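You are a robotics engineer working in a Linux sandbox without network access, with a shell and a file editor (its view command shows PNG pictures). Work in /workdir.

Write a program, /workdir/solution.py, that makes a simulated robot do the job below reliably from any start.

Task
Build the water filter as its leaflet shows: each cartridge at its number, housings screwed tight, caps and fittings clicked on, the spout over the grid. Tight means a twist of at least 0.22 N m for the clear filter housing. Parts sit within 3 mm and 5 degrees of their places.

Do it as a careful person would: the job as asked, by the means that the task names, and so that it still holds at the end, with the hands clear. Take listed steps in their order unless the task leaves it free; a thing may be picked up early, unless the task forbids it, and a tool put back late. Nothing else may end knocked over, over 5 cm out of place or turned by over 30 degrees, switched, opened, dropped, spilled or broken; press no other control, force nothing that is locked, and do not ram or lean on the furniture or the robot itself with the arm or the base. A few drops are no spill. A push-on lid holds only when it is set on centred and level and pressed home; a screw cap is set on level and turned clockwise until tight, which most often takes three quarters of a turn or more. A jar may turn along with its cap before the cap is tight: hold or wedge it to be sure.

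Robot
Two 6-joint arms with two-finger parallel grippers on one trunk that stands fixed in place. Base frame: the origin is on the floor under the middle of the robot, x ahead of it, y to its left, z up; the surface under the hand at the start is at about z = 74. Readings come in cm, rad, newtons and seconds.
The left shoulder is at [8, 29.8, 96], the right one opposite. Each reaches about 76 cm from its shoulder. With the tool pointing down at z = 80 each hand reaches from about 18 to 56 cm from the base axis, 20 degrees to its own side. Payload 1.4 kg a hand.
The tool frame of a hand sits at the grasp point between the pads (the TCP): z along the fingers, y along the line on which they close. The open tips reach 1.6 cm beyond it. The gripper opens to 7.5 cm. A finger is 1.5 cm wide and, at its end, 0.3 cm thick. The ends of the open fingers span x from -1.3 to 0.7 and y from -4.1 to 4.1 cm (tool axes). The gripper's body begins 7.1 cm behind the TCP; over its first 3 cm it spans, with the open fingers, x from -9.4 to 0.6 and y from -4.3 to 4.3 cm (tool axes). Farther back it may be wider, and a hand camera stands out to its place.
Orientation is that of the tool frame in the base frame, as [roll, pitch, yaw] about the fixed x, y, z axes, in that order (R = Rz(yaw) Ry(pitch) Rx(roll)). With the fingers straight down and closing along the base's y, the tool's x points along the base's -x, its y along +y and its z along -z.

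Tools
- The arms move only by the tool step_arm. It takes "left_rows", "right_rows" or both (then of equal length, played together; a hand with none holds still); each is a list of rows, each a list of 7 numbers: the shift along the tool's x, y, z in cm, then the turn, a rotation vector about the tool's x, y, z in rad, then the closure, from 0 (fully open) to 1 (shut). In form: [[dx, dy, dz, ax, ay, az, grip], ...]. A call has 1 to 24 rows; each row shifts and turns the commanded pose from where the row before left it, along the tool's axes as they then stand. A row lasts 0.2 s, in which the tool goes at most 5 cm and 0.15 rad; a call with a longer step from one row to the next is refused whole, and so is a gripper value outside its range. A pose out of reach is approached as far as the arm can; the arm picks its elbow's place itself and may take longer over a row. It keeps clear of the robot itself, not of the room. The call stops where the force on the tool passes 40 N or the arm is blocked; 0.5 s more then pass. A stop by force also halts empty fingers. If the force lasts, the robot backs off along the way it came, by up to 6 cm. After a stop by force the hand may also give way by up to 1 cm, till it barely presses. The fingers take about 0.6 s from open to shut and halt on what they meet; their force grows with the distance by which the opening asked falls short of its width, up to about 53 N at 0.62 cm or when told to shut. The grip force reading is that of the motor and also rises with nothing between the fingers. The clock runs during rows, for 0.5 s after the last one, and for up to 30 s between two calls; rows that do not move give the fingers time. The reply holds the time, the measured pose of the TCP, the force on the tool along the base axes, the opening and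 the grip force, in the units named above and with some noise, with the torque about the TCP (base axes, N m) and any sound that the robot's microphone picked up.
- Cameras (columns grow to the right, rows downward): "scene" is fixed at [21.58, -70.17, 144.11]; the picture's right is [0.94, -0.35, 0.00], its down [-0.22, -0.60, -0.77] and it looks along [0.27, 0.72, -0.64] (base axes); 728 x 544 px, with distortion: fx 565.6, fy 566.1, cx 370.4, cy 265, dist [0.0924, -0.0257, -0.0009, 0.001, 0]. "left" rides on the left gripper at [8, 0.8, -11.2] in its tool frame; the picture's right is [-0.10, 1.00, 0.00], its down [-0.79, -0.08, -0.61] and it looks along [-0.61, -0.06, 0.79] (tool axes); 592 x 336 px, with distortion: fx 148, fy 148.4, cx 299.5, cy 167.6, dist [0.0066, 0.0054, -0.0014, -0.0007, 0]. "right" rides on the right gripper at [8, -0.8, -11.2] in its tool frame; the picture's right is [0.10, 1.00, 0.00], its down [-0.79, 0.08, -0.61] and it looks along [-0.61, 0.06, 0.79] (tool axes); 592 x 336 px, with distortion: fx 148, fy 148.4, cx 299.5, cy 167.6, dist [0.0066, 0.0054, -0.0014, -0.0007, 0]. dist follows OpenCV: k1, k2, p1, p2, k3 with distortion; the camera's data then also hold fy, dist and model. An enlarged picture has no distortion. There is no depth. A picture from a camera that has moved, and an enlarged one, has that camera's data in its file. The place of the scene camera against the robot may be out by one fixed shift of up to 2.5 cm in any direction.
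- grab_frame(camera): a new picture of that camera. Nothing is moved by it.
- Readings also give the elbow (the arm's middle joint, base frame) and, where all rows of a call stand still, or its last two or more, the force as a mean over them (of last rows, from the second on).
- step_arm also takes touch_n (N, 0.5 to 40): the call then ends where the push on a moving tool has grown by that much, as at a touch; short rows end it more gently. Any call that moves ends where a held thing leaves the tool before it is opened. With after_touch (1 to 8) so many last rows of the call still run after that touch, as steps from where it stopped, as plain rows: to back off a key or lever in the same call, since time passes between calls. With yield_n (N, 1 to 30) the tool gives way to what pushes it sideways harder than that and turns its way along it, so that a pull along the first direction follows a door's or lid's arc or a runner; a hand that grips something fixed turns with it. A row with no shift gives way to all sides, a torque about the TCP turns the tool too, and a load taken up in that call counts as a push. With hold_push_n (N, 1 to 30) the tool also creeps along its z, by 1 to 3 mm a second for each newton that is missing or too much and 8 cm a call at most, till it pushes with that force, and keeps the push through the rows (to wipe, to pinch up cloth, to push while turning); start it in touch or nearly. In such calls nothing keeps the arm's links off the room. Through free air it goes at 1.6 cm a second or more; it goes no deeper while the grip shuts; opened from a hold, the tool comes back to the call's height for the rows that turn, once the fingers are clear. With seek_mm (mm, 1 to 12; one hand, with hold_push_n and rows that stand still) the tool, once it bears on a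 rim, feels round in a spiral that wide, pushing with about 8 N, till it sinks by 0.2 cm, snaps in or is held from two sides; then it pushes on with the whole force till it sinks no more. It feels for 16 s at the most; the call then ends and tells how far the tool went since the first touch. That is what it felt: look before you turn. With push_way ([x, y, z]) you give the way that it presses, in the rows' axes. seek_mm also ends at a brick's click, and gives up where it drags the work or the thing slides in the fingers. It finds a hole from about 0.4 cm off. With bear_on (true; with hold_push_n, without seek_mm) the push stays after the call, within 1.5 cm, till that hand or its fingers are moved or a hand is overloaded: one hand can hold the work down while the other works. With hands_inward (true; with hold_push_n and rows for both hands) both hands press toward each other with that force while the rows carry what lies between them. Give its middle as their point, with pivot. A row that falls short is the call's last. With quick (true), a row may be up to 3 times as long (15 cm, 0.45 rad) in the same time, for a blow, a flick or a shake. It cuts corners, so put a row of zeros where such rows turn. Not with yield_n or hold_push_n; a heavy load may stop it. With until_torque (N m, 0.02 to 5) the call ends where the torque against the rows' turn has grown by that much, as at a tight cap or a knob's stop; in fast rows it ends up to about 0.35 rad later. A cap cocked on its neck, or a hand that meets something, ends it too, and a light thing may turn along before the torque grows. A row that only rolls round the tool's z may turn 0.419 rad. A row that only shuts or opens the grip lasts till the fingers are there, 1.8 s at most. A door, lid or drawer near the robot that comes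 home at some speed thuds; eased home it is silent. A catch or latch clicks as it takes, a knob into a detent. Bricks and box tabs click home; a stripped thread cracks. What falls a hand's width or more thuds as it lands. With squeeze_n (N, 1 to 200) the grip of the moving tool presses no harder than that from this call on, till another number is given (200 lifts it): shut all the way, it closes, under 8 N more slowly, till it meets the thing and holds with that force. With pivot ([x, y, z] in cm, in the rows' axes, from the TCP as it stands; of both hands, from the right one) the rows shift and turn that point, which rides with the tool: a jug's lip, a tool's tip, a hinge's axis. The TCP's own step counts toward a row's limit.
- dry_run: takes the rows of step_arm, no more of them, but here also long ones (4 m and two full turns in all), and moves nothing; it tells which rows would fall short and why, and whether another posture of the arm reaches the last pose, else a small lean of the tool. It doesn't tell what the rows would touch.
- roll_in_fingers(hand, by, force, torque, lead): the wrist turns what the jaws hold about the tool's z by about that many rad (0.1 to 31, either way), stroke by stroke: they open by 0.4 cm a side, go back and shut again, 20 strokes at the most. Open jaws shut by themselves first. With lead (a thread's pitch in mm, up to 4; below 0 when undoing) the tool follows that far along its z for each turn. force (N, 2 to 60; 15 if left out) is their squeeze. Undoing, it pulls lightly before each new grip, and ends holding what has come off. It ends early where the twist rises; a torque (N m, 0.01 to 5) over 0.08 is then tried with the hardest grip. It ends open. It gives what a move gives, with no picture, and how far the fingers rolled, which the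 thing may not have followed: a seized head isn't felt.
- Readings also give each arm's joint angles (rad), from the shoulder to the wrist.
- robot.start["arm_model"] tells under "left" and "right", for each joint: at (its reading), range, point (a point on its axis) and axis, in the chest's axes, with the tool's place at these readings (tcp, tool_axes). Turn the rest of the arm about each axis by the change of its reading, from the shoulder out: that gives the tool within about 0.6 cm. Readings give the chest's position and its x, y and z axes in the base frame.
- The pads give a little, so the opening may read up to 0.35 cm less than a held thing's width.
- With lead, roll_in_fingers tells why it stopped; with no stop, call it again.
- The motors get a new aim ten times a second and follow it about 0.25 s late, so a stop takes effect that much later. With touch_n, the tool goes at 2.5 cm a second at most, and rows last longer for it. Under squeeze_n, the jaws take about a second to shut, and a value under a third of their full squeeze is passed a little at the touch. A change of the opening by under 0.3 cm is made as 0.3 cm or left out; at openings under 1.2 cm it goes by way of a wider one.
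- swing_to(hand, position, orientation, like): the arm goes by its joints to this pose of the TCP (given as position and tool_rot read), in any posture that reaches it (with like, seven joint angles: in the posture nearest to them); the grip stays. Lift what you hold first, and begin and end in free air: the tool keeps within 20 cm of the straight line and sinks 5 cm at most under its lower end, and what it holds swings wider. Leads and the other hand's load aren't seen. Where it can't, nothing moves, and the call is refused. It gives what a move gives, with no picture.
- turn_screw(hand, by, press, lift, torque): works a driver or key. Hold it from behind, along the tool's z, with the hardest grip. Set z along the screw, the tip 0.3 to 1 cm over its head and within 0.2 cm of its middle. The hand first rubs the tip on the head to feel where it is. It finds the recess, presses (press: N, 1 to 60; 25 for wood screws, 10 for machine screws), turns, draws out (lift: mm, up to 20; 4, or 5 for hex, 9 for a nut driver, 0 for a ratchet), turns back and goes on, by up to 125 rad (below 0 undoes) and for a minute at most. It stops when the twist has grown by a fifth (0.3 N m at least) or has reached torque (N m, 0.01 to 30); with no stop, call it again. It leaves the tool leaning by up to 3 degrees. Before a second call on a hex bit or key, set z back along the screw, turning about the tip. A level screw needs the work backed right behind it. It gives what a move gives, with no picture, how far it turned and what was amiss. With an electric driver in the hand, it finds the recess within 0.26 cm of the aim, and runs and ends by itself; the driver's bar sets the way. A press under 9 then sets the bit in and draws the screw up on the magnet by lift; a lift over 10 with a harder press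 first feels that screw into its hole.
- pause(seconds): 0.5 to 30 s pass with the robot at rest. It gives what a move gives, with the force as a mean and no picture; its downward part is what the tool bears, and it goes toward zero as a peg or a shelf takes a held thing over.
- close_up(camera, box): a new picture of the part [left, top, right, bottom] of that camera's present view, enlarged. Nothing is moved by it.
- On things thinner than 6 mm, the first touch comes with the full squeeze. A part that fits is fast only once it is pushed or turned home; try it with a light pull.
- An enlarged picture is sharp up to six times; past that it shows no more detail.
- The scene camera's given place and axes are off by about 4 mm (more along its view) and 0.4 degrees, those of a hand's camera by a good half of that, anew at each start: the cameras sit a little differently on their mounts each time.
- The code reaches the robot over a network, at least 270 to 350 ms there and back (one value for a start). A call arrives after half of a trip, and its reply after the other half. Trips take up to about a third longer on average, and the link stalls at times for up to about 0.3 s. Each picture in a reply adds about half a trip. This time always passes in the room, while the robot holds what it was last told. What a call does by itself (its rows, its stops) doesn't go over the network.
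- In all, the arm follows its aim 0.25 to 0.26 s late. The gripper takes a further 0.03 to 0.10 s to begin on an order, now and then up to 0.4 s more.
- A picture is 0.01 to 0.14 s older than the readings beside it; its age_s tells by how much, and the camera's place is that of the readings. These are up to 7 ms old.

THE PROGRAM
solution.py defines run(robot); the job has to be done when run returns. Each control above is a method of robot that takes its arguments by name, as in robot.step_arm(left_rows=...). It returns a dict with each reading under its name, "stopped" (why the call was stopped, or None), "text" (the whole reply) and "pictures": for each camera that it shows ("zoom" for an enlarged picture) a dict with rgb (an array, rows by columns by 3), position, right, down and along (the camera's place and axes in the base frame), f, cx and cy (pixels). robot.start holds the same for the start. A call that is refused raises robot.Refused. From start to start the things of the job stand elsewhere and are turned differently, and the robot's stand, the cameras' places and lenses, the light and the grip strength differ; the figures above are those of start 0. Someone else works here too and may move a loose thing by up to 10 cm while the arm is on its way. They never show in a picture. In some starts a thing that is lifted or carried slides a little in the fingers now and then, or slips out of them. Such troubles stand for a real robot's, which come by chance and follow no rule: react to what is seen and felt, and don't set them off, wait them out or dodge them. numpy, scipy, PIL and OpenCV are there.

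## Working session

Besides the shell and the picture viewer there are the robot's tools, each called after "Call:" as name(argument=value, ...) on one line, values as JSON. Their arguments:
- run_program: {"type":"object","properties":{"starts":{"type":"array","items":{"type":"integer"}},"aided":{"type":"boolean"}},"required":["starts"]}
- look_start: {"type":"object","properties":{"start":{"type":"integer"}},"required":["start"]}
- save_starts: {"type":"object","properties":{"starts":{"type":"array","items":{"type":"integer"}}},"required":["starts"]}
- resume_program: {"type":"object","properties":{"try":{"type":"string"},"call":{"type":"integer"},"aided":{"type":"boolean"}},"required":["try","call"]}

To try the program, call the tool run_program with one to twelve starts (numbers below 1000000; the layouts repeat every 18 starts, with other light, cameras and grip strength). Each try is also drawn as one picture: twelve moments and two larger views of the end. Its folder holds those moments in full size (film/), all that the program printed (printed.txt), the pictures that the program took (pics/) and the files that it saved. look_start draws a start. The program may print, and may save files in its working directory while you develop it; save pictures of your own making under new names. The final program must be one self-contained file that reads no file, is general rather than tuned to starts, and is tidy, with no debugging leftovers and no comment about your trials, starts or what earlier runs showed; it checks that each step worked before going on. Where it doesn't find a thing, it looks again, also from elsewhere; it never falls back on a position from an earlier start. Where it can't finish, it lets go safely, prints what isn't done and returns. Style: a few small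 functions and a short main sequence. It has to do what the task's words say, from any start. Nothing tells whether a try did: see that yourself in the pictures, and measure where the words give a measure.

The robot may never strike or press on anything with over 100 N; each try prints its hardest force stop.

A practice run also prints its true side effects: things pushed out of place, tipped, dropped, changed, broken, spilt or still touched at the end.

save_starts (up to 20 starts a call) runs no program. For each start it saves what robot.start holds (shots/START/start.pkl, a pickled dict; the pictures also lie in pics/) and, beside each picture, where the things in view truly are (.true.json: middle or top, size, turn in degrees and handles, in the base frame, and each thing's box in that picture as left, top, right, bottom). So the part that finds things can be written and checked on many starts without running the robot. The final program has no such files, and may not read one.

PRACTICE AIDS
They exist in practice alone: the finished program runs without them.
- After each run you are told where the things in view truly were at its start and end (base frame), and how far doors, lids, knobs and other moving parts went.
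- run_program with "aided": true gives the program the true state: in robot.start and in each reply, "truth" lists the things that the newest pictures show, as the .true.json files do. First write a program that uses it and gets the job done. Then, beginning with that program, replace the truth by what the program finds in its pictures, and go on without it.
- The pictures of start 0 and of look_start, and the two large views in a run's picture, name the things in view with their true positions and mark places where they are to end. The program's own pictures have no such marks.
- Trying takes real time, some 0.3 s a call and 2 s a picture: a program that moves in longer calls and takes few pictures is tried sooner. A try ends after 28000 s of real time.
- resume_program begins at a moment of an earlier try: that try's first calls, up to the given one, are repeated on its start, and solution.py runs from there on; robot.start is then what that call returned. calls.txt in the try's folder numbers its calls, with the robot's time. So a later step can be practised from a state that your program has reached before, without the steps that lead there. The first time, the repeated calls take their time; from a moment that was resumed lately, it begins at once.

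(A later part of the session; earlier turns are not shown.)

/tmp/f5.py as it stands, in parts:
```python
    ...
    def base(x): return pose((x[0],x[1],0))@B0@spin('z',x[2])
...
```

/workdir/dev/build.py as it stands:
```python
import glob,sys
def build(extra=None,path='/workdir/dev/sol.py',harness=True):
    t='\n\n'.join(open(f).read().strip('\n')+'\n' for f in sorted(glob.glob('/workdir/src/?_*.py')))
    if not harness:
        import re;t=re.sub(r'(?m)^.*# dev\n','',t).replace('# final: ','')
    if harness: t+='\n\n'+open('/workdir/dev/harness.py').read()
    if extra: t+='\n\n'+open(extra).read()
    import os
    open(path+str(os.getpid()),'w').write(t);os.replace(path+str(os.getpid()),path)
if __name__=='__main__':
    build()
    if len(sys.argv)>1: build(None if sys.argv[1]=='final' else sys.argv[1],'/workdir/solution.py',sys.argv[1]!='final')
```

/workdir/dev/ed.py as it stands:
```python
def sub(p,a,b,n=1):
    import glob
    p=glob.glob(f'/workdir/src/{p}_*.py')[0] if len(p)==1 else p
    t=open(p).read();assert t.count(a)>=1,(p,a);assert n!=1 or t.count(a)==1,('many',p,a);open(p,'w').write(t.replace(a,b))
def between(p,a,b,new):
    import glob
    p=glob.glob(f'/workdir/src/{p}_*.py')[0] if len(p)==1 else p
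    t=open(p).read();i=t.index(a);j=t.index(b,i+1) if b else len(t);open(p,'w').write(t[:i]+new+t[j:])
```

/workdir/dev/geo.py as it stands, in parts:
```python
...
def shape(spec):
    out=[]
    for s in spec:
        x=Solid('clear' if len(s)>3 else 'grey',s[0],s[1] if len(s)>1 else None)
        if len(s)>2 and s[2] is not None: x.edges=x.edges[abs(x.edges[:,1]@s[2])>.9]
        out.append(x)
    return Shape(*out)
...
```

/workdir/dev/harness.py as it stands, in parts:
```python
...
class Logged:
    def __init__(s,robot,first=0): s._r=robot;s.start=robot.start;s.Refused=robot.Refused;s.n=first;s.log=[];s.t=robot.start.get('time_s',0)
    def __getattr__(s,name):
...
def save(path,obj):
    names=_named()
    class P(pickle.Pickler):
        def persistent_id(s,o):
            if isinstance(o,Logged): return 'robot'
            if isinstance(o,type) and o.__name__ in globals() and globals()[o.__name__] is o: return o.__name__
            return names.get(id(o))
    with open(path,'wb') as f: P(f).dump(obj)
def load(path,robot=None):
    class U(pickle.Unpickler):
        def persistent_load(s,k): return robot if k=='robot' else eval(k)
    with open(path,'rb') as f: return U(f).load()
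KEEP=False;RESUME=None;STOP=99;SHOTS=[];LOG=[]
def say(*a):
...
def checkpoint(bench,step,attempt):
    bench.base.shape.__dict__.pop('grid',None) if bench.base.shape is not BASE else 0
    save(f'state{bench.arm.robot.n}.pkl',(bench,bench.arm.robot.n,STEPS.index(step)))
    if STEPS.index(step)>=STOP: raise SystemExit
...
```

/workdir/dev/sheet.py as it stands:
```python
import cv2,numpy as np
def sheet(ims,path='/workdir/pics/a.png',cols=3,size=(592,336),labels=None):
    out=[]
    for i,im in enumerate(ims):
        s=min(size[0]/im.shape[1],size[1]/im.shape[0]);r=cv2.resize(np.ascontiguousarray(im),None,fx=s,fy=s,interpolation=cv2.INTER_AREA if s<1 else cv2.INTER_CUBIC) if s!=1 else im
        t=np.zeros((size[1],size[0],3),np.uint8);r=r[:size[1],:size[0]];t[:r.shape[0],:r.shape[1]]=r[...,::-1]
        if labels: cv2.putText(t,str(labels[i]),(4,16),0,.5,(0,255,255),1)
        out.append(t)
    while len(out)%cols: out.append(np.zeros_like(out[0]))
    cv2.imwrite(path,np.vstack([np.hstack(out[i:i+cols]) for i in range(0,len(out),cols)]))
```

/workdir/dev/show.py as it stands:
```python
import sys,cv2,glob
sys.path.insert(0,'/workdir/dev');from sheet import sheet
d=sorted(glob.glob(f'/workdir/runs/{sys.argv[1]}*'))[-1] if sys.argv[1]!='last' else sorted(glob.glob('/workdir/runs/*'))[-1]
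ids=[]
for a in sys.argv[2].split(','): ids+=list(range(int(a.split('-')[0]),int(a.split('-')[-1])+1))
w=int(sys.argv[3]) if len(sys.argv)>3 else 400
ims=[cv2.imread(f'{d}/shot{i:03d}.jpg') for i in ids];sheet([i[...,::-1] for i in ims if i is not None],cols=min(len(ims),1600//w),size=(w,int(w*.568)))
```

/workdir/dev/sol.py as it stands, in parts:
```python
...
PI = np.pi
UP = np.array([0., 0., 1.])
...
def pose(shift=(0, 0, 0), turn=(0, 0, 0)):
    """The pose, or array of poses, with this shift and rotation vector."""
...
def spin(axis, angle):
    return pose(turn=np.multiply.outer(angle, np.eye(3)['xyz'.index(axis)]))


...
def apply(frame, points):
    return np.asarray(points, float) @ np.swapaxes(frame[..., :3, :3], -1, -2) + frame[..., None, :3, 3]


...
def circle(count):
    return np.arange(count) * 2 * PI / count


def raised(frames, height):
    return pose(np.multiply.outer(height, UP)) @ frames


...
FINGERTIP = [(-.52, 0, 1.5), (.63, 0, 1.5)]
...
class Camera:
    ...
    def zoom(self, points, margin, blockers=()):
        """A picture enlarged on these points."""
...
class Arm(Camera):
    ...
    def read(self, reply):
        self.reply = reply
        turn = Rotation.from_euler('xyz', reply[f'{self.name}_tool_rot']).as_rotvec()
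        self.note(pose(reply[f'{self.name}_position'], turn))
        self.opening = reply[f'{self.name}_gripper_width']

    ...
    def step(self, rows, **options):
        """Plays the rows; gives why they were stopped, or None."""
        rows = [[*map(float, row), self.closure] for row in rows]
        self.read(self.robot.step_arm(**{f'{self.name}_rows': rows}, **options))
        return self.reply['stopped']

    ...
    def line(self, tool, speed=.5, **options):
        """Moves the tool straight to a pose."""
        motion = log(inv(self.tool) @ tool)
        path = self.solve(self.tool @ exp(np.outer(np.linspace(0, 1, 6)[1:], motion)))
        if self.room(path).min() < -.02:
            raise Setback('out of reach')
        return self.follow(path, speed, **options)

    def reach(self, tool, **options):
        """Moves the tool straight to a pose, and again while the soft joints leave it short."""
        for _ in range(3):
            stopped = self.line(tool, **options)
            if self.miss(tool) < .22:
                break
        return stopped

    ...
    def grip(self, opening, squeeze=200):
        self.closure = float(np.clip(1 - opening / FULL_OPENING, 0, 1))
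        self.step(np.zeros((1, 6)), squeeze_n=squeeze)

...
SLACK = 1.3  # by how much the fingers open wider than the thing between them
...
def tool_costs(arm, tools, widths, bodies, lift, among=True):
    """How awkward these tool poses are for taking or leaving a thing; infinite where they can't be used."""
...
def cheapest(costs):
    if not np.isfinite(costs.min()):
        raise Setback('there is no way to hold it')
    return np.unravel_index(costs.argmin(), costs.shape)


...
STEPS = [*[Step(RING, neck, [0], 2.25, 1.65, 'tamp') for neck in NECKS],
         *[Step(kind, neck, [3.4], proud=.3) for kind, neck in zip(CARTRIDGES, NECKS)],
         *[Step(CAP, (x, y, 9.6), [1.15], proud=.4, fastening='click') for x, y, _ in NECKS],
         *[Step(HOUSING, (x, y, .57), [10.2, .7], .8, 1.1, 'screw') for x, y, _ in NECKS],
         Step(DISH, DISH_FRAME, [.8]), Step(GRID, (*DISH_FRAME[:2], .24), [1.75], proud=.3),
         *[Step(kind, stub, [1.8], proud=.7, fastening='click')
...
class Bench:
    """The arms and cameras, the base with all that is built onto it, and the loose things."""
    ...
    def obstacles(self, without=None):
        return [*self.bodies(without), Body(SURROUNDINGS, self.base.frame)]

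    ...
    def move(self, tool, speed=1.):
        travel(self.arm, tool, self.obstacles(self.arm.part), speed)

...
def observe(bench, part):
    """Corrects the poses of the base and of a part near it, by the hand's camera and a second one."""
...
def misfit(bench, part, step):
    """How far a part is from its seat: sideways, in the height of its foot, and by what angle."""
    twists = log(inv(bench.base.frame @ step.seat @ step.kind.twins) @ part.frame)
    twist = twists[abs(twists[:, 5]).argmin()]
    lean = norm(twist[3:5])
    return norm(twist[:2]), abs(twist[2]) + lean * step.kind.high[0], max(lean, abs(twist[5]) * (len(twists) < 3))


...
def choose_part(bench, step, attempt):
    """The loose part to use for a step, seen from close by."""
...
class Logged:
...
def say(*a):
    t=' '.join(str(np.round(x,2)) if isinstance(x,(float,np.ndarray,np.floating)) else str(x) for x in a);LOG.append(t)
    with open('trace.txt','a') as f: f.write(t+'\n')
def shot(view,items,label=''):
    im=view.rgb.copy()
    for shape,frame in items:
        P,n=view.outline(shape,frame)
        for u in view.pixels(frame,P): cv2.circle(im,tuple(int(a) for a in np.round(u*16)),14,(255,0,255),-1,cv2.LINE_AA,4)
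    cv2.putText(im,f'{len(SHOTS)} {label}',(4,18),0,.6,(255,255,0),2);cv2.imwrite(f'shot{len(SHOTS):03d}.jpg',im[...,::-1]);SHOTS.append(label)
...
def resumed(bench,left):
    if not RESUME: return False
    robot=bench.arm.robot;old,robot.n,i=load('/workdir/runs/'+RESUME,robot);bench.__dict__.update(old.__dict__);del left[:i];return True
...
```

```bash
cd /workdir/runs; for s in 2 0; do echo "--- $s"; grep -E "^==|plan|off 0|misfit|SETBACK|grasp|down|tamp|  at " 027_start$s/trace.txt | cut -c1-130 | head -75; done
```

```text
--- 2
== 0 ring 0 c 73 t 136.9
  plan right 5.78 2.77  lean 49.0 49.0
   at [-1.02 -0.3   0.28] 
   grasp 0.48 0.5
   off 0 [0.08 1.   2.03] [ 0.1 -0.2 -0.1] c 90
  misfit [3.59 2.94 1.54]
  misfit [ 6.2  11.27 13.81]
!! SETBACK it does not sit right c 104
== 0 ring 1 c 111 t 227.8
  plan left 8.08 5.55  lean 52.0 42.0
   at [-1.28 -1.04 -0.24] 
   grasp 1.08 0.5
!! SETBACK the fingers did not close on it c 118
== 0 ring 2 c 123 t 256.7
   tamp [-0.61 -1.65 -6.24] [-0.6, -0.7, 4.4] stopped in row 4 (left hand): the force on the tool changed by as much as was asked;
   tamp [-0.09 -0.92 -4.8 ] [-1.0, -1.4, 9.0] None
  misfit [ 0.34 16.86 14.9 ]
!! SETBACK it does not sit right c 139
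== 0 ring 3 c 143 t 291.3
  plan left 8.51 6.05  lean 49.0 35.0
   at [ 1.08  0.3  -0.6 ] 
   grasp 0.98 0.5
!! SETBACK the fingers did not close on it c 148
== 0 ring 4 c 153 t 317.8
!! SETBACK out of reach c 162
== 0 ring 5 c 167 t 353.5
  plan left 6.54 4.21  lean 20.0 28.0
   at [-1.16 -0.8   0.27] 
   grasp 1.01 0.5
!! SETBACK the fingers did not close on it c 172
== 0 ring 6 c 177 t 380.4
!! SETBACK out of reach c 186
--- 0
== 0 ring 0 c 72 t 140.7
  plan right 5.65 2.92  lean 35.0 35.0
   at [-0.26 -1.16 -0.19] 
   grasp 0.52 0.5
   off 0 [ 0.15  0.42 -0.43] [ 0.1 -0.2  0. ] c 90
  misfit [0.39 0.23 0.  ]
  misfit [0.38 0.17 0.03]
== 1 ring 0 c 96 t 210.0
  plan right 5.28 2.83  lean 28.0 28.0
   at [-0.72  0.2  -1.91] 
   grasp 0.5 0.5
   off 0 [-0.59 -0.29 -0.1 ] [-0.   0.3  0. ] c 115
  misfit [ 0.81 12.31 12.14]
   tamp [-0.91 -0.03 -4.02] [-0.3, -1.8, 3.0] None
   tamp [-1.18 -0.75 -2.79] [-6.2, -5.1, 6.3] None
  misfit [ 0.26 13.55 11.65]
!! SETBACK it does not sit right c 132
== 1 ring 1 c 138 t 285.3
   tamp [-0.25 -1.01 -4.18] [-0.5, -1.4, 4.0] stopped in row 4 (right hand): the force on the tool changed by as much as was asked
   tamp [-0.53 -0.09 -3.28] [-5.4, -3.7, 3.1] None
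  misfit [ 0.27 13.53 11.75]
!! SETBACK it does not sit right c 151
== 1 ring 2 c 157 t 323.8
   tamp [-0.39 -2.75 -3.19] [-3.8, -3.1, 6.6] None
   tamp [ 0.19  0.79 -3.06] [1.1, -1.4, 11.0] None
  misfit [ 0.33 13.32 11.68]
!! SETBACK it does not sit right c 169
== 1 ring 3 c 175 t 360.6
   tamp [-1.56 -2.35 -2.65] [-0.8, -2.0, 6.7] None
   tamp [-1.57  0.33 -1.68] [-4.0, -5.1, 9.2] None
  misfit [ 0.35 12.04 10.66]
!! SETBACK it does not sit right c 186
== 1 ring 4 c 192 t 396.3
   tamp [-2.11 -1.07 -2.73] [-2.5, -1.3, 1.8] None
   tamp [0.21 0.38 0.67] [1.6, -0.2, 5.1] None
  misfit [0.52 0.3  0.21]
== 2 ring 0 c 205 t 419.7
  plan right 5.25 2.9  lean 28.0 28.0
   at [-0.73 -1.92 -1.42] 
   grasp 0.56 0.5
   off 0 [ 0.88 -0.01 -1.87] [-0.  -0.2  1.5] c 226
  misfit [0.92 0.21 0.18]
  misfit [0.88 0.3  0.2 ]
== 3 white cartridge 0 c 236 t 472.8
  plan left 3.21 1.44  lean 21.0 21.0
   at [ 0.93  0.23 -0.73] 
   grasp 3.68 3.8
   off 0 [ 0.39 -0.32 -1.53] [-0.4  0.1 -0.4] c 256
   down [-0.37  0.35  0.03] [ -0.2   0.8 -14.1] [1.2, -0.1, 3.3] c 261
  misfit [0.43 0.29 0.17]
== 4 black cartridge 0 c 265 t 535.7
  plan left 3.54 1.61  lean 28.0 28.0
   at [ 3.53  0.01 -0.32] 
   grasp 3.7 3.8
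   off 0 [ 0.14 -1.24  2.68] [-0.   0.3  2.3] c 286
   down [-0.76 -1.09 -0.86] [ -0.    1.  136.7] [0.6, 0.6, 6.0] c 291
  misfit [1.16 0.16 0.31]
== 5 orange cartridge 0 c 295 t 591.6
  plan left 3.53 1.36  lean 35.0 35.0
   at [0.96 0.3  0.06] 
   grasp 3.7 3.8
   off 0 [-2.15  0.61  2.49] [ 0.1  0.2 -3. ] c 315
   down [-0.3   0.16 -0.18] [  0.1  -0.1 146.2] [-0.1, 1.0, 3.2] c 321
  misfit [0.41 1.3  0.2 ]
== 6 cap 0 c 325 t 645.6
  plan left 3.92 2.04  lean 21.0 21.0
   at [ 1.28 -0.47 -0.16] 
   grasp 2.84 3
   off 0 [ 1.21 -1.01  1.09] [-0.6  0.5 -0.2] c 344
   down [ 1.29 -0.74  1.9 ] [  -0.8   -0.1 -150.5] [-4.8, 2.0, 0.2] c 350
  misfit [0.89 0.34 0.3 ]
== 7 cap 0 c 359 t 705.2
  plan left 4.52 2.24  lean 27.0 28.0
   at [ 2.96 -2.45 -0.63] 
   grasp 2.84 3
```

```bash
cd /workdir/runs && grep -n "== 1 ring 0" -A42 027_start0/trace.txt | cut -c1-120 | tail -27;  grep -n "== 0 ring 0" -A28 027_start2/trace.txt | cut -c1-120 | tail -18; for d in 027_*; do python - <<E
import os,glob
f=sorted(glob.glob('$d/state*.pkl'),key=os.path.getmtime);t0=os.path.getmtime(glob.glob('$d/shot000.jpg')[0]);print('$d',[(x.split('state')[1][:-4],round((os.path.getmtime(x)-t0)/60)) for x in f][::3])
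E
done
```

```text
64-  base by scene #36  sup 0.66 n 734 d [-3.3 -1.3 -0.9] mm tilt 0.1
65-  part #37 ring sup 0.56 n 230 d [-0.   1.3  6. ] mm tilt 12.1
66-  misfit [ 0.81 12.31 12.14]
67-  base by right #39  sup 0.67 n 464 d [-1.6 -2.2  0.1] mm tilt 0.2
68-  base by scene #40  sup 0.67 n 568 d [-2.2 -0.5  0.3] mm tilt 0.1
69-  part #41 ring sup 0.87 n 339 d [-0.3 -1.1  1.4] mm tilt 1.8
70-   tamp [-0.91 -0.03 -4.02] [-0.3, -1.8, 3.0] None
71-   tamp [-1.18 -0.75 -2.79] [-6.2, -5.1, 6.3] None
72-  base by right #43  sup 0.63 n 398 d [-0.9  2.1  1.1] mm tilt 0.4
73-  base by scene #44  sup 0.65 n 559 d [-1.3 -2.6 -0.7] mm tilt 0.1
74-  part #45 ring sup 0.87 n 382 d [-0.2  0.6  7.5] mm tilt 11.6
75-  misfit [ 0.26 13.55 11.65]
76-!! SETBACK it does not sit right c 132
77-  find base #47  sup 0.78 n 1193 d [ 3.4 12.8 -1.9] mm tilt 0.1
78-== 1 ring 1 c 138 t 285.3
79-  base by right #48  sup 0.67 n 426 d [ 1.7 -0.2  0.7] mm tilt 0.2
80-  base by scene #49  sup 0.66 n 492 d [-2.  -0.8 -0. ] mm tilt 0.1
81-  part #50 ring sup 0.87 n 354 d [-0.9 -1.6 -1.5] mm tilt 0.4
82-   tamp [-0.25 -1.01 -4.18] [-0.5, -1.4, 4.0] stopped in row 4 (right hand): the force on the tool changed by as much
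83-   tamp [-0.53 -0.09 -3.28] [-5.4, -3.7, 3.1] None
84-  base by right #52  sup 0.65 n 415 d [-1.1  1.6  1.2] mm tilt 0.2
85-  base by scene #53  sup 0.66 n 590 d [-1.  -2.5 -1.1] mm tilt 0.1
86-  part #54 ring sup 0.86 n 375 d [-0.4  0.5  7.4] mm tilt 11.7
87-  misfit [ 0.27 13.53 11.75]
88-!! SETBACK it does not sit right c 151
89-  find base #56  sup 0.78 n 1195 d [ 3.6 13.7 -2.2] mm tilt 0.1
90-== 1 ring 2 c 157 t 323.8
36-  base by right #11  sup 0.63 n 155 d [-0.2 -0.6  0.3] mm tilt 0.2
37-  base by scene #12  sup 0.68 n 415 d [-0.1  1.2 -1.7] mm tilt 0.0
38-  part #13 ring sup 0.84 n 485 d [-0.1  0.2  0.6] mm tilt 0.2
39-   off 0 [0.08 1.   2.03] [ 0.1 -0.2 -0.1] c 90
40-  base by right #15  sup 0.59 n 136 d [0.5 1.5 1.5] mm tilt 0.1
41-  base by scene #16  sup 0.68 n 531 d [-1.2 -1.6 -2.2] mm tilt 0.1
42-  part #17 ring sup 0.41 n 98 d [ 1.3  0.4 -2.2] mm tilt 1.5
43-  misfit [3.59 2.94 1.54]
44-  base by right #19  sup 0.60 n 133 d [-0.  -0.  -0.1] mm tilt 0.1
45-  base by scene #20  sup 0.68 n 529 d [-1.1 -1.5 -2.2] mm tilt 0.1
46-  part #21 ring sup 0.59 n 132 d [0.3 3.6 4.1] mm tilt 13.8
47-  misfit [ 6.2  11.27 13.81]
48-!! SETBACK it does not sit right c 104
49-  find base #23  sup 0.77 n 1000 d [ 3.3 11.8 -2.6] mm tilt 0.0
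50-== 0 ring 1 c 111 t 227.8
51-  plan left 8.08 5.55  lean 52.0 42.0
52-  part #24 ring sup 0.85 n 163 d [-3.2 -5.6  1.7] mm tilt 0.5
53-   at [-1.28 -1.04 -0.24] 
027_start0 [('72', 4), ('157', 6), ('205', 8), ('295', 11), ('393', 15), ('690', 39), ('764', 42), ('959', 58)]
027_start17 [('71', 4), ('160', 7), ('259', 11), ('373', 17), ('643', 36), ('717', 39)]
027_start2 [('73', 4), ('143', 6), ('177', 7)]
027_start5 [('73', 4), ('155', 7), ('254', 10), ('361', 16), ('558', 31), ('739', 42), ('814', 45), ('1019', 61), ('1123', 68), ('1238', 76)]
```

```bash
cd /workdir/dev; python - <<'E'
import cv2,sys
from sheet import sheet
ims=[cv2.imread(f'/workdir/runs/{r}/shot{i:03d}.jpg')[...,::-1] for r,ids in(('027_start0',(37,38,41,42,45,46,50,51)),('027_start2',(13,14,17,18,21,22,24,23))) for i in ids]
sheet(ims,cols=4,size=(400,227))
E
```

```text
(no output)
```

View /workdir/pics/a.png

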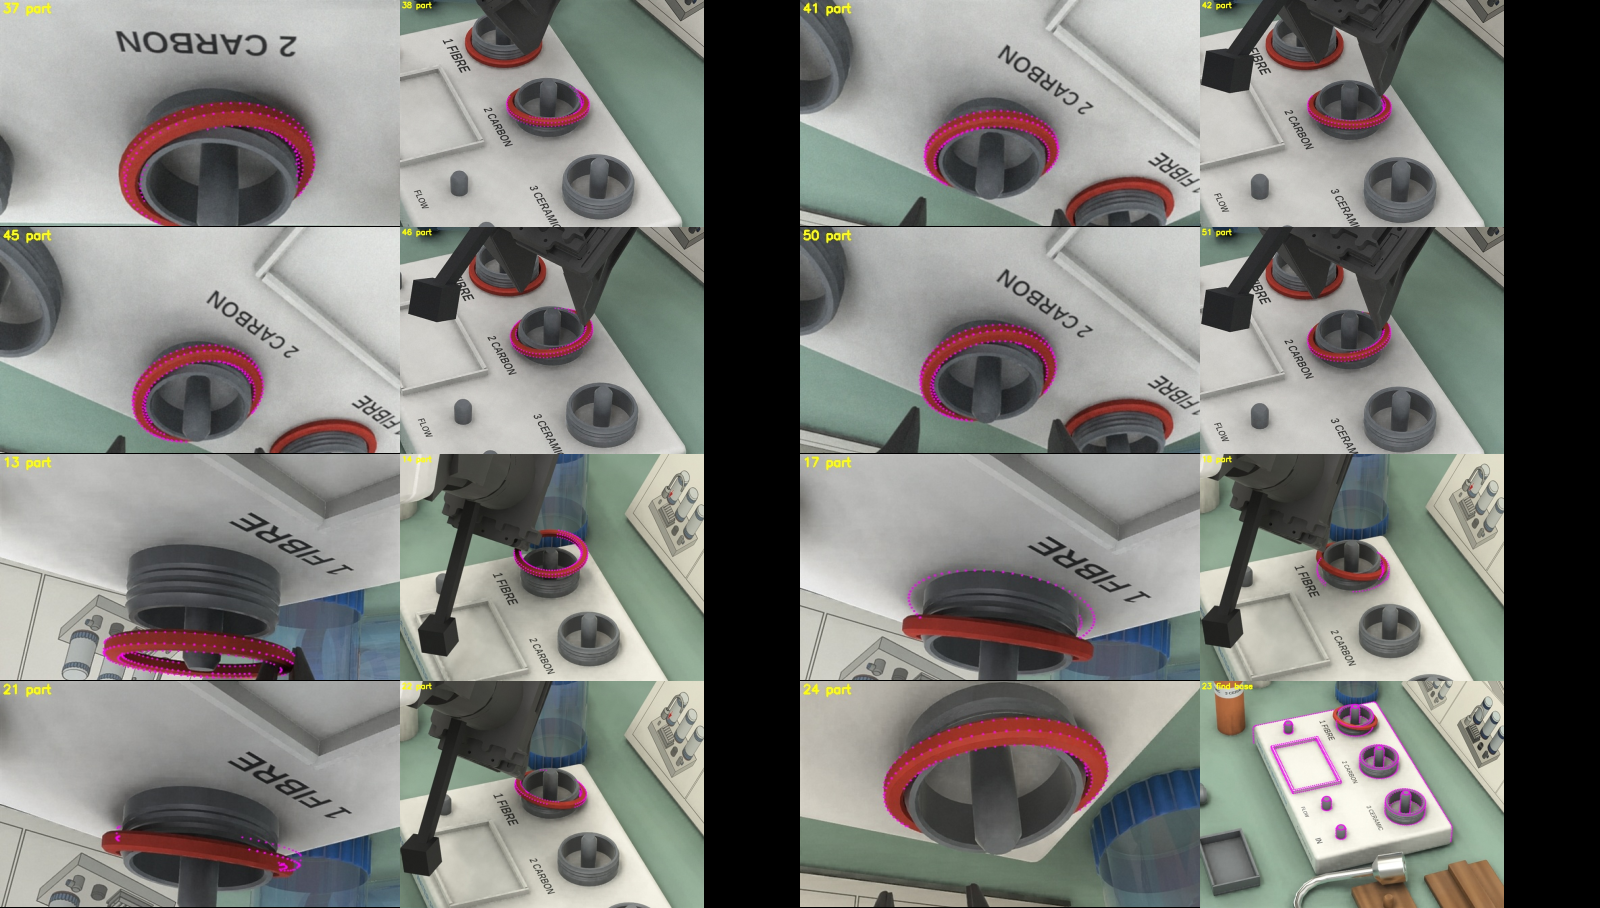

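```bash
cd /workdir/dev; cat > x10.py <<'E'
RESUME='027_start0/state138.pkl'
def snap(bench,part,tag):
    for cam in (bench.arm,bench.scene):
        v=cam.zoom(apply(part.frame,part.shape.skin),2.5);shot(v,[],tag)
def run(robot):
    robot=Logged(robot);bench,left=Bench(robot),list(STEPS);resumed(bench,left);step=left[0]
    part=choose_part(bench,step,1)
    tips = step.seat @ pose(.6 * UP) @ spin('z', circle(24))[:, None] @ spin('y', PI + np.linspace(-1, 1, 15))
    tips, opening = tips.reshape(-1, 4, 4) @ pose(-np.mean(FINGERTIP, 0)), 5.3
    arm=bench.arm;tip=tips[cheapest(tool_costs(arm, bench.base.frame @ tips, opening + .4 - SLACK, bench.obstacles(part), 3))]
    arm.grip(opening);bench.move(raised(bench.base.frame @ tip, 3));observe(bench, part);say(misfit(bench,part,step))
    for h in (1.6,1,.5,0,-.3):
        arm.reach(raised(bench.base.frame @ tip, h));snap(bench,part,f'{h}')
        say(h,(arm.tool-bench.base.frame@tip)[:3,3]*10,arm.reply[arm.name+'_ft_force'],arm.opening)
    arm.grip(6.8);snap(bench,part,'open');arm.line(raised(arm.tool,4));snap(bench,part,'up')
    print('\n'.join(LOG[-7:]))
E
python build.py x10.py
```

```text
(no output)
```

Call:
resume_program(try="027_start0", call=138)

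```text
start 0: the program crashed; ended at 287 s after 0 calls; force stops 0; side effects: none; picture: runs/028_start0/film.png
truly, at the start (base frame, cm): red seal ring middle [57.2, -20.2, 76.0], turned -87.0 degrees; white filter cartridge middle [43.6, 26.3, 79.1], turned 63.0 degrees; red seal ring middle [57.5, -28.6, 76.0], turned -87.0 degrees; black filter cartridge middle [47.0, 35.1, 79.1], turned 24.0 degrees; red seal ring middle [57.9, -37.0, 76.0], turned -87.0 degrees; orange filter cartridge middle [36.3, 21.2, 79.1], turned -160.0 degrees; grey drip dish middle [32.1, 7.4, 74.8], turned -131.0 degrees; steel drip grid middle [32.3, -30.7, 75.1], turned -113.0 degrees; blue end cap middle [32.1, 27.7, 74.7], turned -169.0 degrees; clear filter housing middle [55.0, 21.2, 76.9], turned 89.0 degrees; blue end cap middle [27.1, 19.1, 74.7], turned 35.0 degrees; clear filter housing middle [56.0, 30.4, 79.8], turned -76.0 degrees; blue end cap middle [40.2, 37.8, 74.7], turned -174.0 degrees; clear filter housing middle [56.5, 38.3, 79.8], turned -90.0 degrees; curved spout middle [49.6, -23.6, 76.1], turned -57.0 degrees; black flow knob middle [35.2, -1.8, 75.2], turned -105.0 degrees
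truly, at the end (base frame, cm): red seal ring middle [52.5, 10.6, 77.6], turned -135.0 degrees; white filter cartridge middle [43.6, 26.3, 79.1], turned 63.0 degrees; red seal ring middle [52.5, 1.7, 78.4], turned -37.0 degrees; black filter cartridge middle [47.0, 35.1, 79.1], turned 24.0 degrees; red seal ring middle [57.9, -37.0, 76.0], turned -87.0 degrees; orange filter cartridge middle [36.3, 21.2, 79.1], turned -160.0 degrees; grey drip dish middle [32.1, 7.4, 74.8], turned -131.0 degrees; steel drip grid middle [32.3, -30.7, 75.1], turned -113.0 degrees; blue end cap middle [32.1, 27.7, 74.7], turned -169.0 degrees; clear filter housing middle [55.0, 21.2, 76.9], turned 89.0 degrees; blue end cap middle [27.1, 19.1, 74.7], turned 35.0 degrees; clear filter housing middle [56.0, 30.4, 79.8], turned -76.0 degrees; blue end cap middle [40.2, 37.8, 74.7], turned -174.0 degrees; clear filter housing middle [56.5, 38.3, 79.8], turned -90.0 degrees; curved spout middle [49.6, -23.6, 76.1], turned -57.0 degrees; black flow knob middle [35.2, -1.8, 75.2], turned -105.0 degrees
Traceback (most recent call last):
  File "solution.py", line 1782, in run
    robot=Logged(robot);bench,left=Bench(robot),list(STEPS);resumed(bench,left);step=left[0]
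                                   ~~~~~^^^^^^^
  File "solution.py", line 1283, in __init__
    self.arms, self.scene = [Arm(robot, 'left'), Arm(robot, 'right')], SceneCamera(robot)
                             ~~~^^^^^^^^^^^^^^^
  File "solution.py", line 612, in __init__
    self.lens = robot.start['pictures'][name]
                ~~~~~~~~~~~~~~~~~~~~~~~^^^^^^
KeyError: 'left'
```

```bash
cd /workdir/dev; python - <<'E'
exec(open('ed.py').read())
sub('/workdir/dev/harness.py',"s._r=robot;s.start=robot.start;","s._r=robot;s.start=pickle.load(open('/workdir/shots/0/start.pkl','rb')) if RESUME else robot.start;")
sub('/workdir/dev/harness.py',"""    save(f'state{bench""","""    say('   wall',round((time.time()-T0)/60,1),'cpu',round(time.process_time()/60,1))
    save(f'state{bench""")
sub('/workdir/dev/harness.py',"KEEP=False;","T0=time.time();KEEP=False;")
E
python build.py x10.py
```

```text
(no output)
```

Call:
resume_program(try="027_start0", call=138)

```text
start 0: the program ran to its end; ended at 321 s after 30 calls; force stops 0; side effects: none; picture: runs/029_start0/film.png
truly, at the start (base frame, cm): red seal ring middle [57.2, -20.2, 76.0], turned -87.0 degrees; white filter cartridge middle [43.6, 26.3, 79.1], turned 63.0 degrees; red seal ring middle [57.5, -28.6, 76.0], turned -87.0 degrees; black filter cartridge middle [47.0, 35.1, 79.1], turned 24.0 degrees; red seal ring middle [57.9, -37.0, 76.0], turned -87.0 degrees; orange filter cartridge middle [36.3, 21.2, 79.1], turned -160.0 degrees; grey drip dish middle [32.1, 7.4, 74.8], turned -131.0 degrees; steel drip grid middle [32.3, -30.7, 75.1], turned -113.0 degrees; blue end cap middle [32.1, 27.7, 74.7], turned -169.0 degrees; clear filter housing middle [55.0, 21.2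, 76.9], turned 89.0 degrees; blue end cap middle [27.1, 19.1, 74.7], turned 35.0 degrees; clear filter housing middle [56.0, 30.4, 79.8], turned -76.0 degrees; blue end cap middle [40.2, 37.8, 74.7], turned -174.0 degrees; clear filter housing middle [56.5, 38.3, 79.8], turned -90.0 degrees; curved spout middle [49.6, -23.6, 76.1], turned -57.0 degrees; black flow knob middle [35.2, -1.8, 75.2], turned -105.0 degrees
truly, at the end (base frame, cm): red seal ring middle [52.5, 10.6, 77.6], turned -135.0 degrees; white filter cartridge middle [43.6, 26.3, 79.1], turned 63.0 degrees; red seal ring middle [52.5, 1.7, 77.6], turned -37.0 degrees; black filter cartridge middle [47.0, 35.1, 79.1], turned 24.0 degrees; red seal ring middle [57.9, -37.0, 76.0], turned -87.0 degrees; orange filter cartridge middle [36.3, 21.2, 79.1], turned -160.0 degrees; grey drip dish middle [32.1, 7.4, 74.8], turned -131.0 degrees; steel drip grid middle [32.3, -30.7, 75.1], turned -113.0 degrees; blue end cap middle [32.1, 27.7, 74.7], turned -169.0 degrees; clear filter housing middle [55.0, 21.2, 76.9], turned 89.0 degrees; blue end cap middle [27.1, 19.1, 74.7], turned 35.0 degrees; clear filter housing middle [56.0, 30.4, 79.8], turned -76.0 degrees; blue end cap middle [40.2, 37.8, 74.7], turned -174.0 degrees; clear filter housing middle [56.5, 38.3, 79.8], turned -90.0 degrees; curved spout middle [49.6, -23.6, 76.1], turned -57.0 degrees; black flow knob middle [35.2, -1.8, 75.2], turned -105.0 degrees
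  part #2 ring sup 0.88 n 362 d [-1.  -1.6 -1.5] mm tilt 0.4
(np.float64(0.03110244478255939), np.float64(1.3684284656056627), np.float64(0.20643073817166438))
1.6 [-0.37  0.36 16.04] [-1.9, -1.4, 1.8] 5.32
1 [ 0.73  1.56 11.22] [-1.7, -1.8, -1.5] 5.32
0.5 [ 1.07 -0.9   6.45] [1.2, 2.1, -0.2] 5.32
0 [-0.87  0.51  0.73] [1.9, 1.0, 9.4] 5.3
-0.3 [-0.26 -0.63 -0.28] [-1.9, -1.3, 15.8] 5.3
```

```bash
cd /workdir/dev; python show.py 029 4-17 400
```

```text
(no output)
```

View /workdir/pics/a.png

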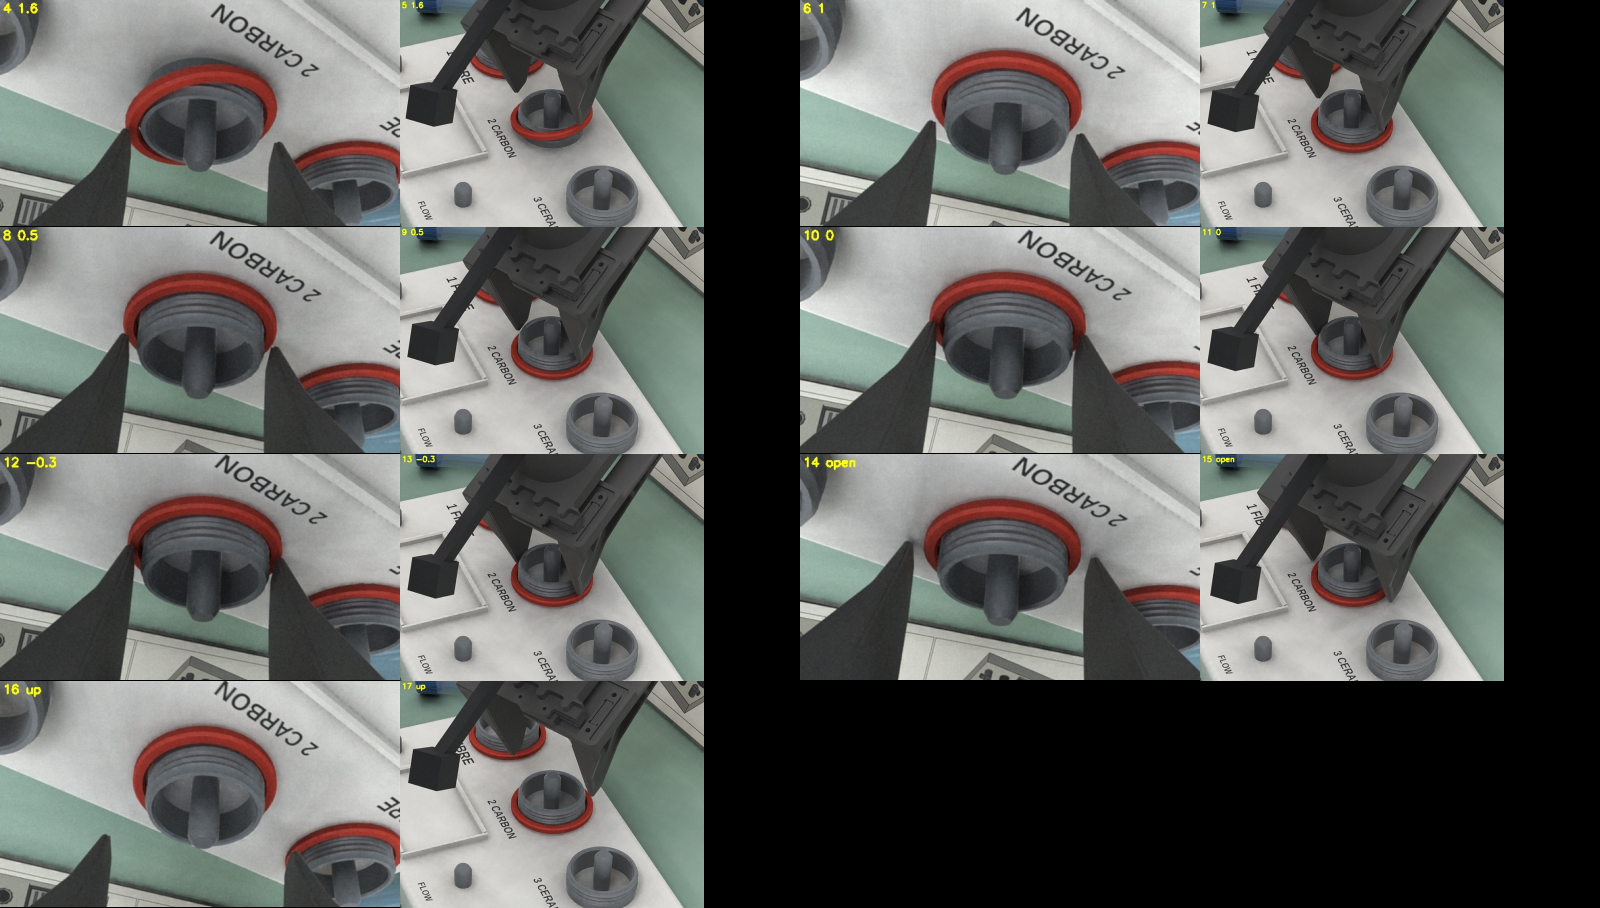

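```bash
cd /workdir/runs && sed -n '/^== 9 hou/,$p' 027_start17/trace.txt | grep -v "^  part #.*sup 0.[5-9]" | cut -c1-150 | head -120
```

```text
== 9 housing 0 c 373 t 767.7
  inspect #192 housing sup 0.55 n 277 ov 0.44 d [-4.9  3.7  5.6] mm tilt 0.3
  plan left 3.92 2.02  lean 35.0 35.0
   at [-0.4  -1.08  0.71] 
   grasp 5.69 5.76
  base by left #196  sup 0.75 n 943 d [2.4 2.7 2.9] mm tilt 0.2
  base by scene #197  sup 1.00 n 23 d [-0.7 -0.4 -0.2] mm tilt 0.0
  base by scene #198  sup 1.00 n 23 d [-0.6 -0.4 -0.1] mm tilt 0.0
  base by right #199  sup 0.74 n 26 d [ -6.9  -1.6 -10.5] mm tilt 0.0
  base by right #200  sup 0.74 n 27 d [ -8.   -2.8 -10. ] mm tilt 0.0
   off 2 [-3.18 -1.5  18.51] [-0.7 -0.6  9.9] c 389
  base by left #202  sup 0.74 n 1004 d [ 0.1  0.4 -0.7] mm tilt 0.1
  base by scene #203  sup 0.98 n 13 d [-0.7 -0.8  0. ] mm tilt 0.0
  base by scene #204  sup 0.98 n 13 d [-0.6 -0.9  0.1] mm tilt 0.0
  base by right #205  sup 0.72 n 30 d [ -7.   -1.5 -10.5] mm tilt 0.0
   off 0 [-1.42  0.11 -0.06] [0.3 0.5 4. ] c 394
  base by left #208  sup 0.70 n 1102 d [-1.3 -0.4 -1.1] mm tilt 0.0
  base by scene #209  sup 1.00 n 20 d [ 1.  -0.8  0.8] mm tilt 0.0
  base by scene #210  sup 1.00 n 20 d [ 1.1 -0.9  0.9] mm tilt 0.0
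  base by right #211  sup 0.78 n 310 d [-4.   1.1 -9.5] mm tilt 0.1
   off 2 [ 2.45 -1.64 21.84] [0.1 0.1 2.2] c 400
  base by left #214  sup 0.67 n 988 d [1.1 1.9 0.4] mm tilt 0.1
  base by scene #215  sup 0.99 n 17 d [-0.2 -2.5  1. ] mm tilt 0.0
  base by scene #216  sup 0.99 n 17 d [ 0.2 -2.7  1.1] mm tilt 0.0
  base by right #217  sup 0.71 n 408 d [-6.1 -1.7 -9.2] mm tilt 0.2
   off 0 [-1.   -1.27  0.42] [-0.3 -0.1 -0.9] c 404
  base by left #220  sup 0.67 n 959 d [ 0.5  0.2 -0.3] mm tilt 0.1
  base by scene #221  sup 0.99 n 15 d [-0.4 -2.8  1. ] mm tilt 0.0
  base by scene #222  sup 0.99 n 15 d [-0.2 -2.9  1.1] mm tilt 0.0
  base by right #223  sup 0.68 n 384 d [-6.5 -2.4 -9.1] mm tilt 0.2
   down [-1.43  1.66  2.45] [-0.4  0.  -0.2] [-4.7, 1.5, 0.7] c 410
  base by left #226  sup 0.67 n 942 d [-0.  -0.6  1. ] mm tilt 0.1
  base by scene #227  sup 0.99 n 15 d [-0.7 -2.   0.5] mm tilt 0.0
  base by scene #228  sup 0.99 n 15 d [-0.4 -2.2  0.6] mm tilt 0.0
  base by right #229  sup 0.69 n 391 d [ -6.5  -1.9 -10.1] mm tilt 0.2
  stroke left 120.0 lean 42.0 10.1
   at [-1.11 -0.06 -0.1 ] 
   grasp 5.69 5.76
   turned  0 [-2.4, 7.2, 6.3] c 423
   grasp 5.71 5.76
   turned  0 [-2.6, 6.2, 5.2] c 431
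   grasp 5.71 5.76
   turned  0 [-3.4, 5.9, 5.5] c 439
   grasp 5.67 5.76
   turned  0 [-4.2, 6.5, 6.0] c 447
   grasp 5.73 5.76
   turned  0 [-1.7, 5.4, 5.2] c 455
   grasp 5.73 5.76
   turned  0 [-2.5, 5.0, 4.0] c 463
   grasp 5.69 5.76
   turned  0 [-1.3, 4.3, 5.3] c 471
   grasp 5.75 5.76
   turned  0 [-3.1, 7.1, 3.8] c 479
   grasp 5.75 5.76
   turned stopped in row 10 (left hand): the torque grew by the amount asked; the commande 0.21 [-0.7, 2.4, 0.3] c 489
   grasp 5.67 5.76
   turned stopped in row 10 (left hand): the torque grew by the amount asked; the commande 0.44 [-0.5, 5.3, -0.1] c 498
  base by left #242  sup 0.70 n 480 d [-1.7 -1.9 -0.3] mm tilt 0.2
  base by scene #243  sup 0.64 n 210 d [ 2.7 -2.  -4.9] mm tilt 0.4
  misfit [1.26 1.72 0.63]
== 10 housing 0 c 502 t 1092.8
  inspect #246 housing sup 0.52 n 315 ov 0.36 d [-1.5 -1.3  1.5] mm tilt 0.3
  plan left 3.88 1.73  lean 42.0 42.0
   at [1.23 0.72 0.87] 
   grasp 5.71 5.76
  base by left #250  sup 0.75 n 453 d [ 2.4 -0.2  0.3] mm tilt 0.3
  base by scene #251  sup 0.49 n 161 d [ 0.6 -2.  -4.5] mm tilt 0.1
  base by right #252  sup 0.62 n 127 d [-5.8  1.9 -9. ] mm tilt 0.1
   off 2 [ 5.65 -2.27 15.92] [-0.8 -0.9  4.4] c 518
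  base by left #254  sup 0.75 n 445 d [ 0.7  0.7 -0.6] mm tilt 0.2
  base by scene #255  sup 0.44 n 114 d [-1.1 -1.7 -1.8] mm tilt 0.0
  base by scene #256  sup 0.45 n 116 d [ 0.2 -3.  -4.3] mm tilt 0.0
  base by right #257  sup 0.60 n 153 d [-10.4  -7.1  -5.3] mm tilt 0.1
   off 0 [0.5  1.8  0.88] [0.3 0.1 0.5] c 522
  base by left #259  sup 0.67 n 765 d [-3.4  0.3 -0.2] mm tilt 0.0
  base by scene #260  sup 0.51 n 212 d [ 0.6 -0.3  1.5] mm tilt 0.1
  base by right #261  sup 0.66 n 524 d [-5.1 -0.4 -8.9] mm tilt 0.2
   off 2 [-3.81  0.69 19.9 ] [ 0.2  0.2 -0.4] c 529
  base by left #263  sup 0.67 n 742 d [-0.   0.  -0.1] mm tilt 0.3
  base by scene #264  sup 0.51 n 247 d [ 0.5 -0.3  1.6] mm tilt 0.0
  base by right #265  sup 0.68 n 573 d [-4.8  0.1 -9.2] mm tilt 0.2
   off 0 [-0.65 -0.28  0.06] [-0.1 -0.3 -9.6] c 533
  base by left #267  sup 0.65 n 716 d [-0.5  0.   0.4] mm tilt 0.3
  base by scene #268  sup 0.49 n 248 d [ 0.8 -0.4  1.1] mm tilt 0.1
  base by right #269  sup 0.51 n 427 d [-8.7 -4.1 -6.5] mm tilt 0.2
   down [-0.57  1.5   1.16] [  0.    0.  155.7] [-3.9, 3.2, 2.6] c 538
  base by left #271  sup 0.63 n 713 d [2.3 0.8 1.7] mm tilt 0.2
  base by scene #272  sup 0.50 n 250 d [-2.  -1.  -0.1] mm tilt 0.1
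  base by right #273  sup 0.63 n 527 d [ -7.2  -1.1 -11. ] mm tilt 0.2
  stroke right 135.0 lean 28.0 10.15
   at [0.86 0.57 0.64] 
   grasp 5.73 5.76
   turned  0 [-5.5, 0.1, 4.8] c 552
   grasp 5.71 5.76
   turned  0 [-4.5, 0.5, 5.2] c 560
   grasp 5.73 5.76
   turned  0 [-3.6, 1.9, 5.7] c 568
   grasp 5.73 5.76
   turned  0 [-4.2, 0.9, 5.2] c 576
   grasp 5.71 5.76
   turned  0 [-4.7, 0.7, 5.0] c 584
   grasp 5.73 5.76
   turned stopped in row 12 (right hand): the torque grew by the amount asked; the command 0.11 [0.5, 4.0, 4.1] c 595
   grasp 5.69 5.76
   turned  0 [-5.1, -0.1, 5.7] c 603
   grasp 5.69 5.76
   turned stopped in row 3 (right hand): the torque grew by the amount asked; the commande 0.58 [-5.1, -1.7, -2.9] c 613
  base by right #283  sup 0.63 n 499 d [ 0.4 -3.7 -3.6] mm tilt 0.3
  base by scene #284  sup 0.57 n 950 d [ 0.1  0.1 -1.8] mm tilt 0.3
  misfit [2.16 1.71 1.08]
== 11 housing 0 c 617 t 1395.3
  inspect #287 housing sup 0.50 n 316 ov 0.33 d [-1.9  1.9  0.9] mm tilt 0.7
  plan left 5.06 2.51  lean 56.0 56.0
   at [ 1.48  0.69 -0.58] 
   grasp 5.71 5.76
  base by left #291  sup 0.94 n 18 d [0.6 2.7 2.5] mm tilt 0.0
  base by left #292  sup 0.93 n 18 d [0.8 3.  2.7] mm tilt 0.0
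!! SETBACK the base is not seen where it should be c 633
  find base #293  sup 0.68 n 1775 d [ 3.2 -1.5  1.8] mm tilt 0.2
== 11 housing 1 c 643 t 1468.3
```

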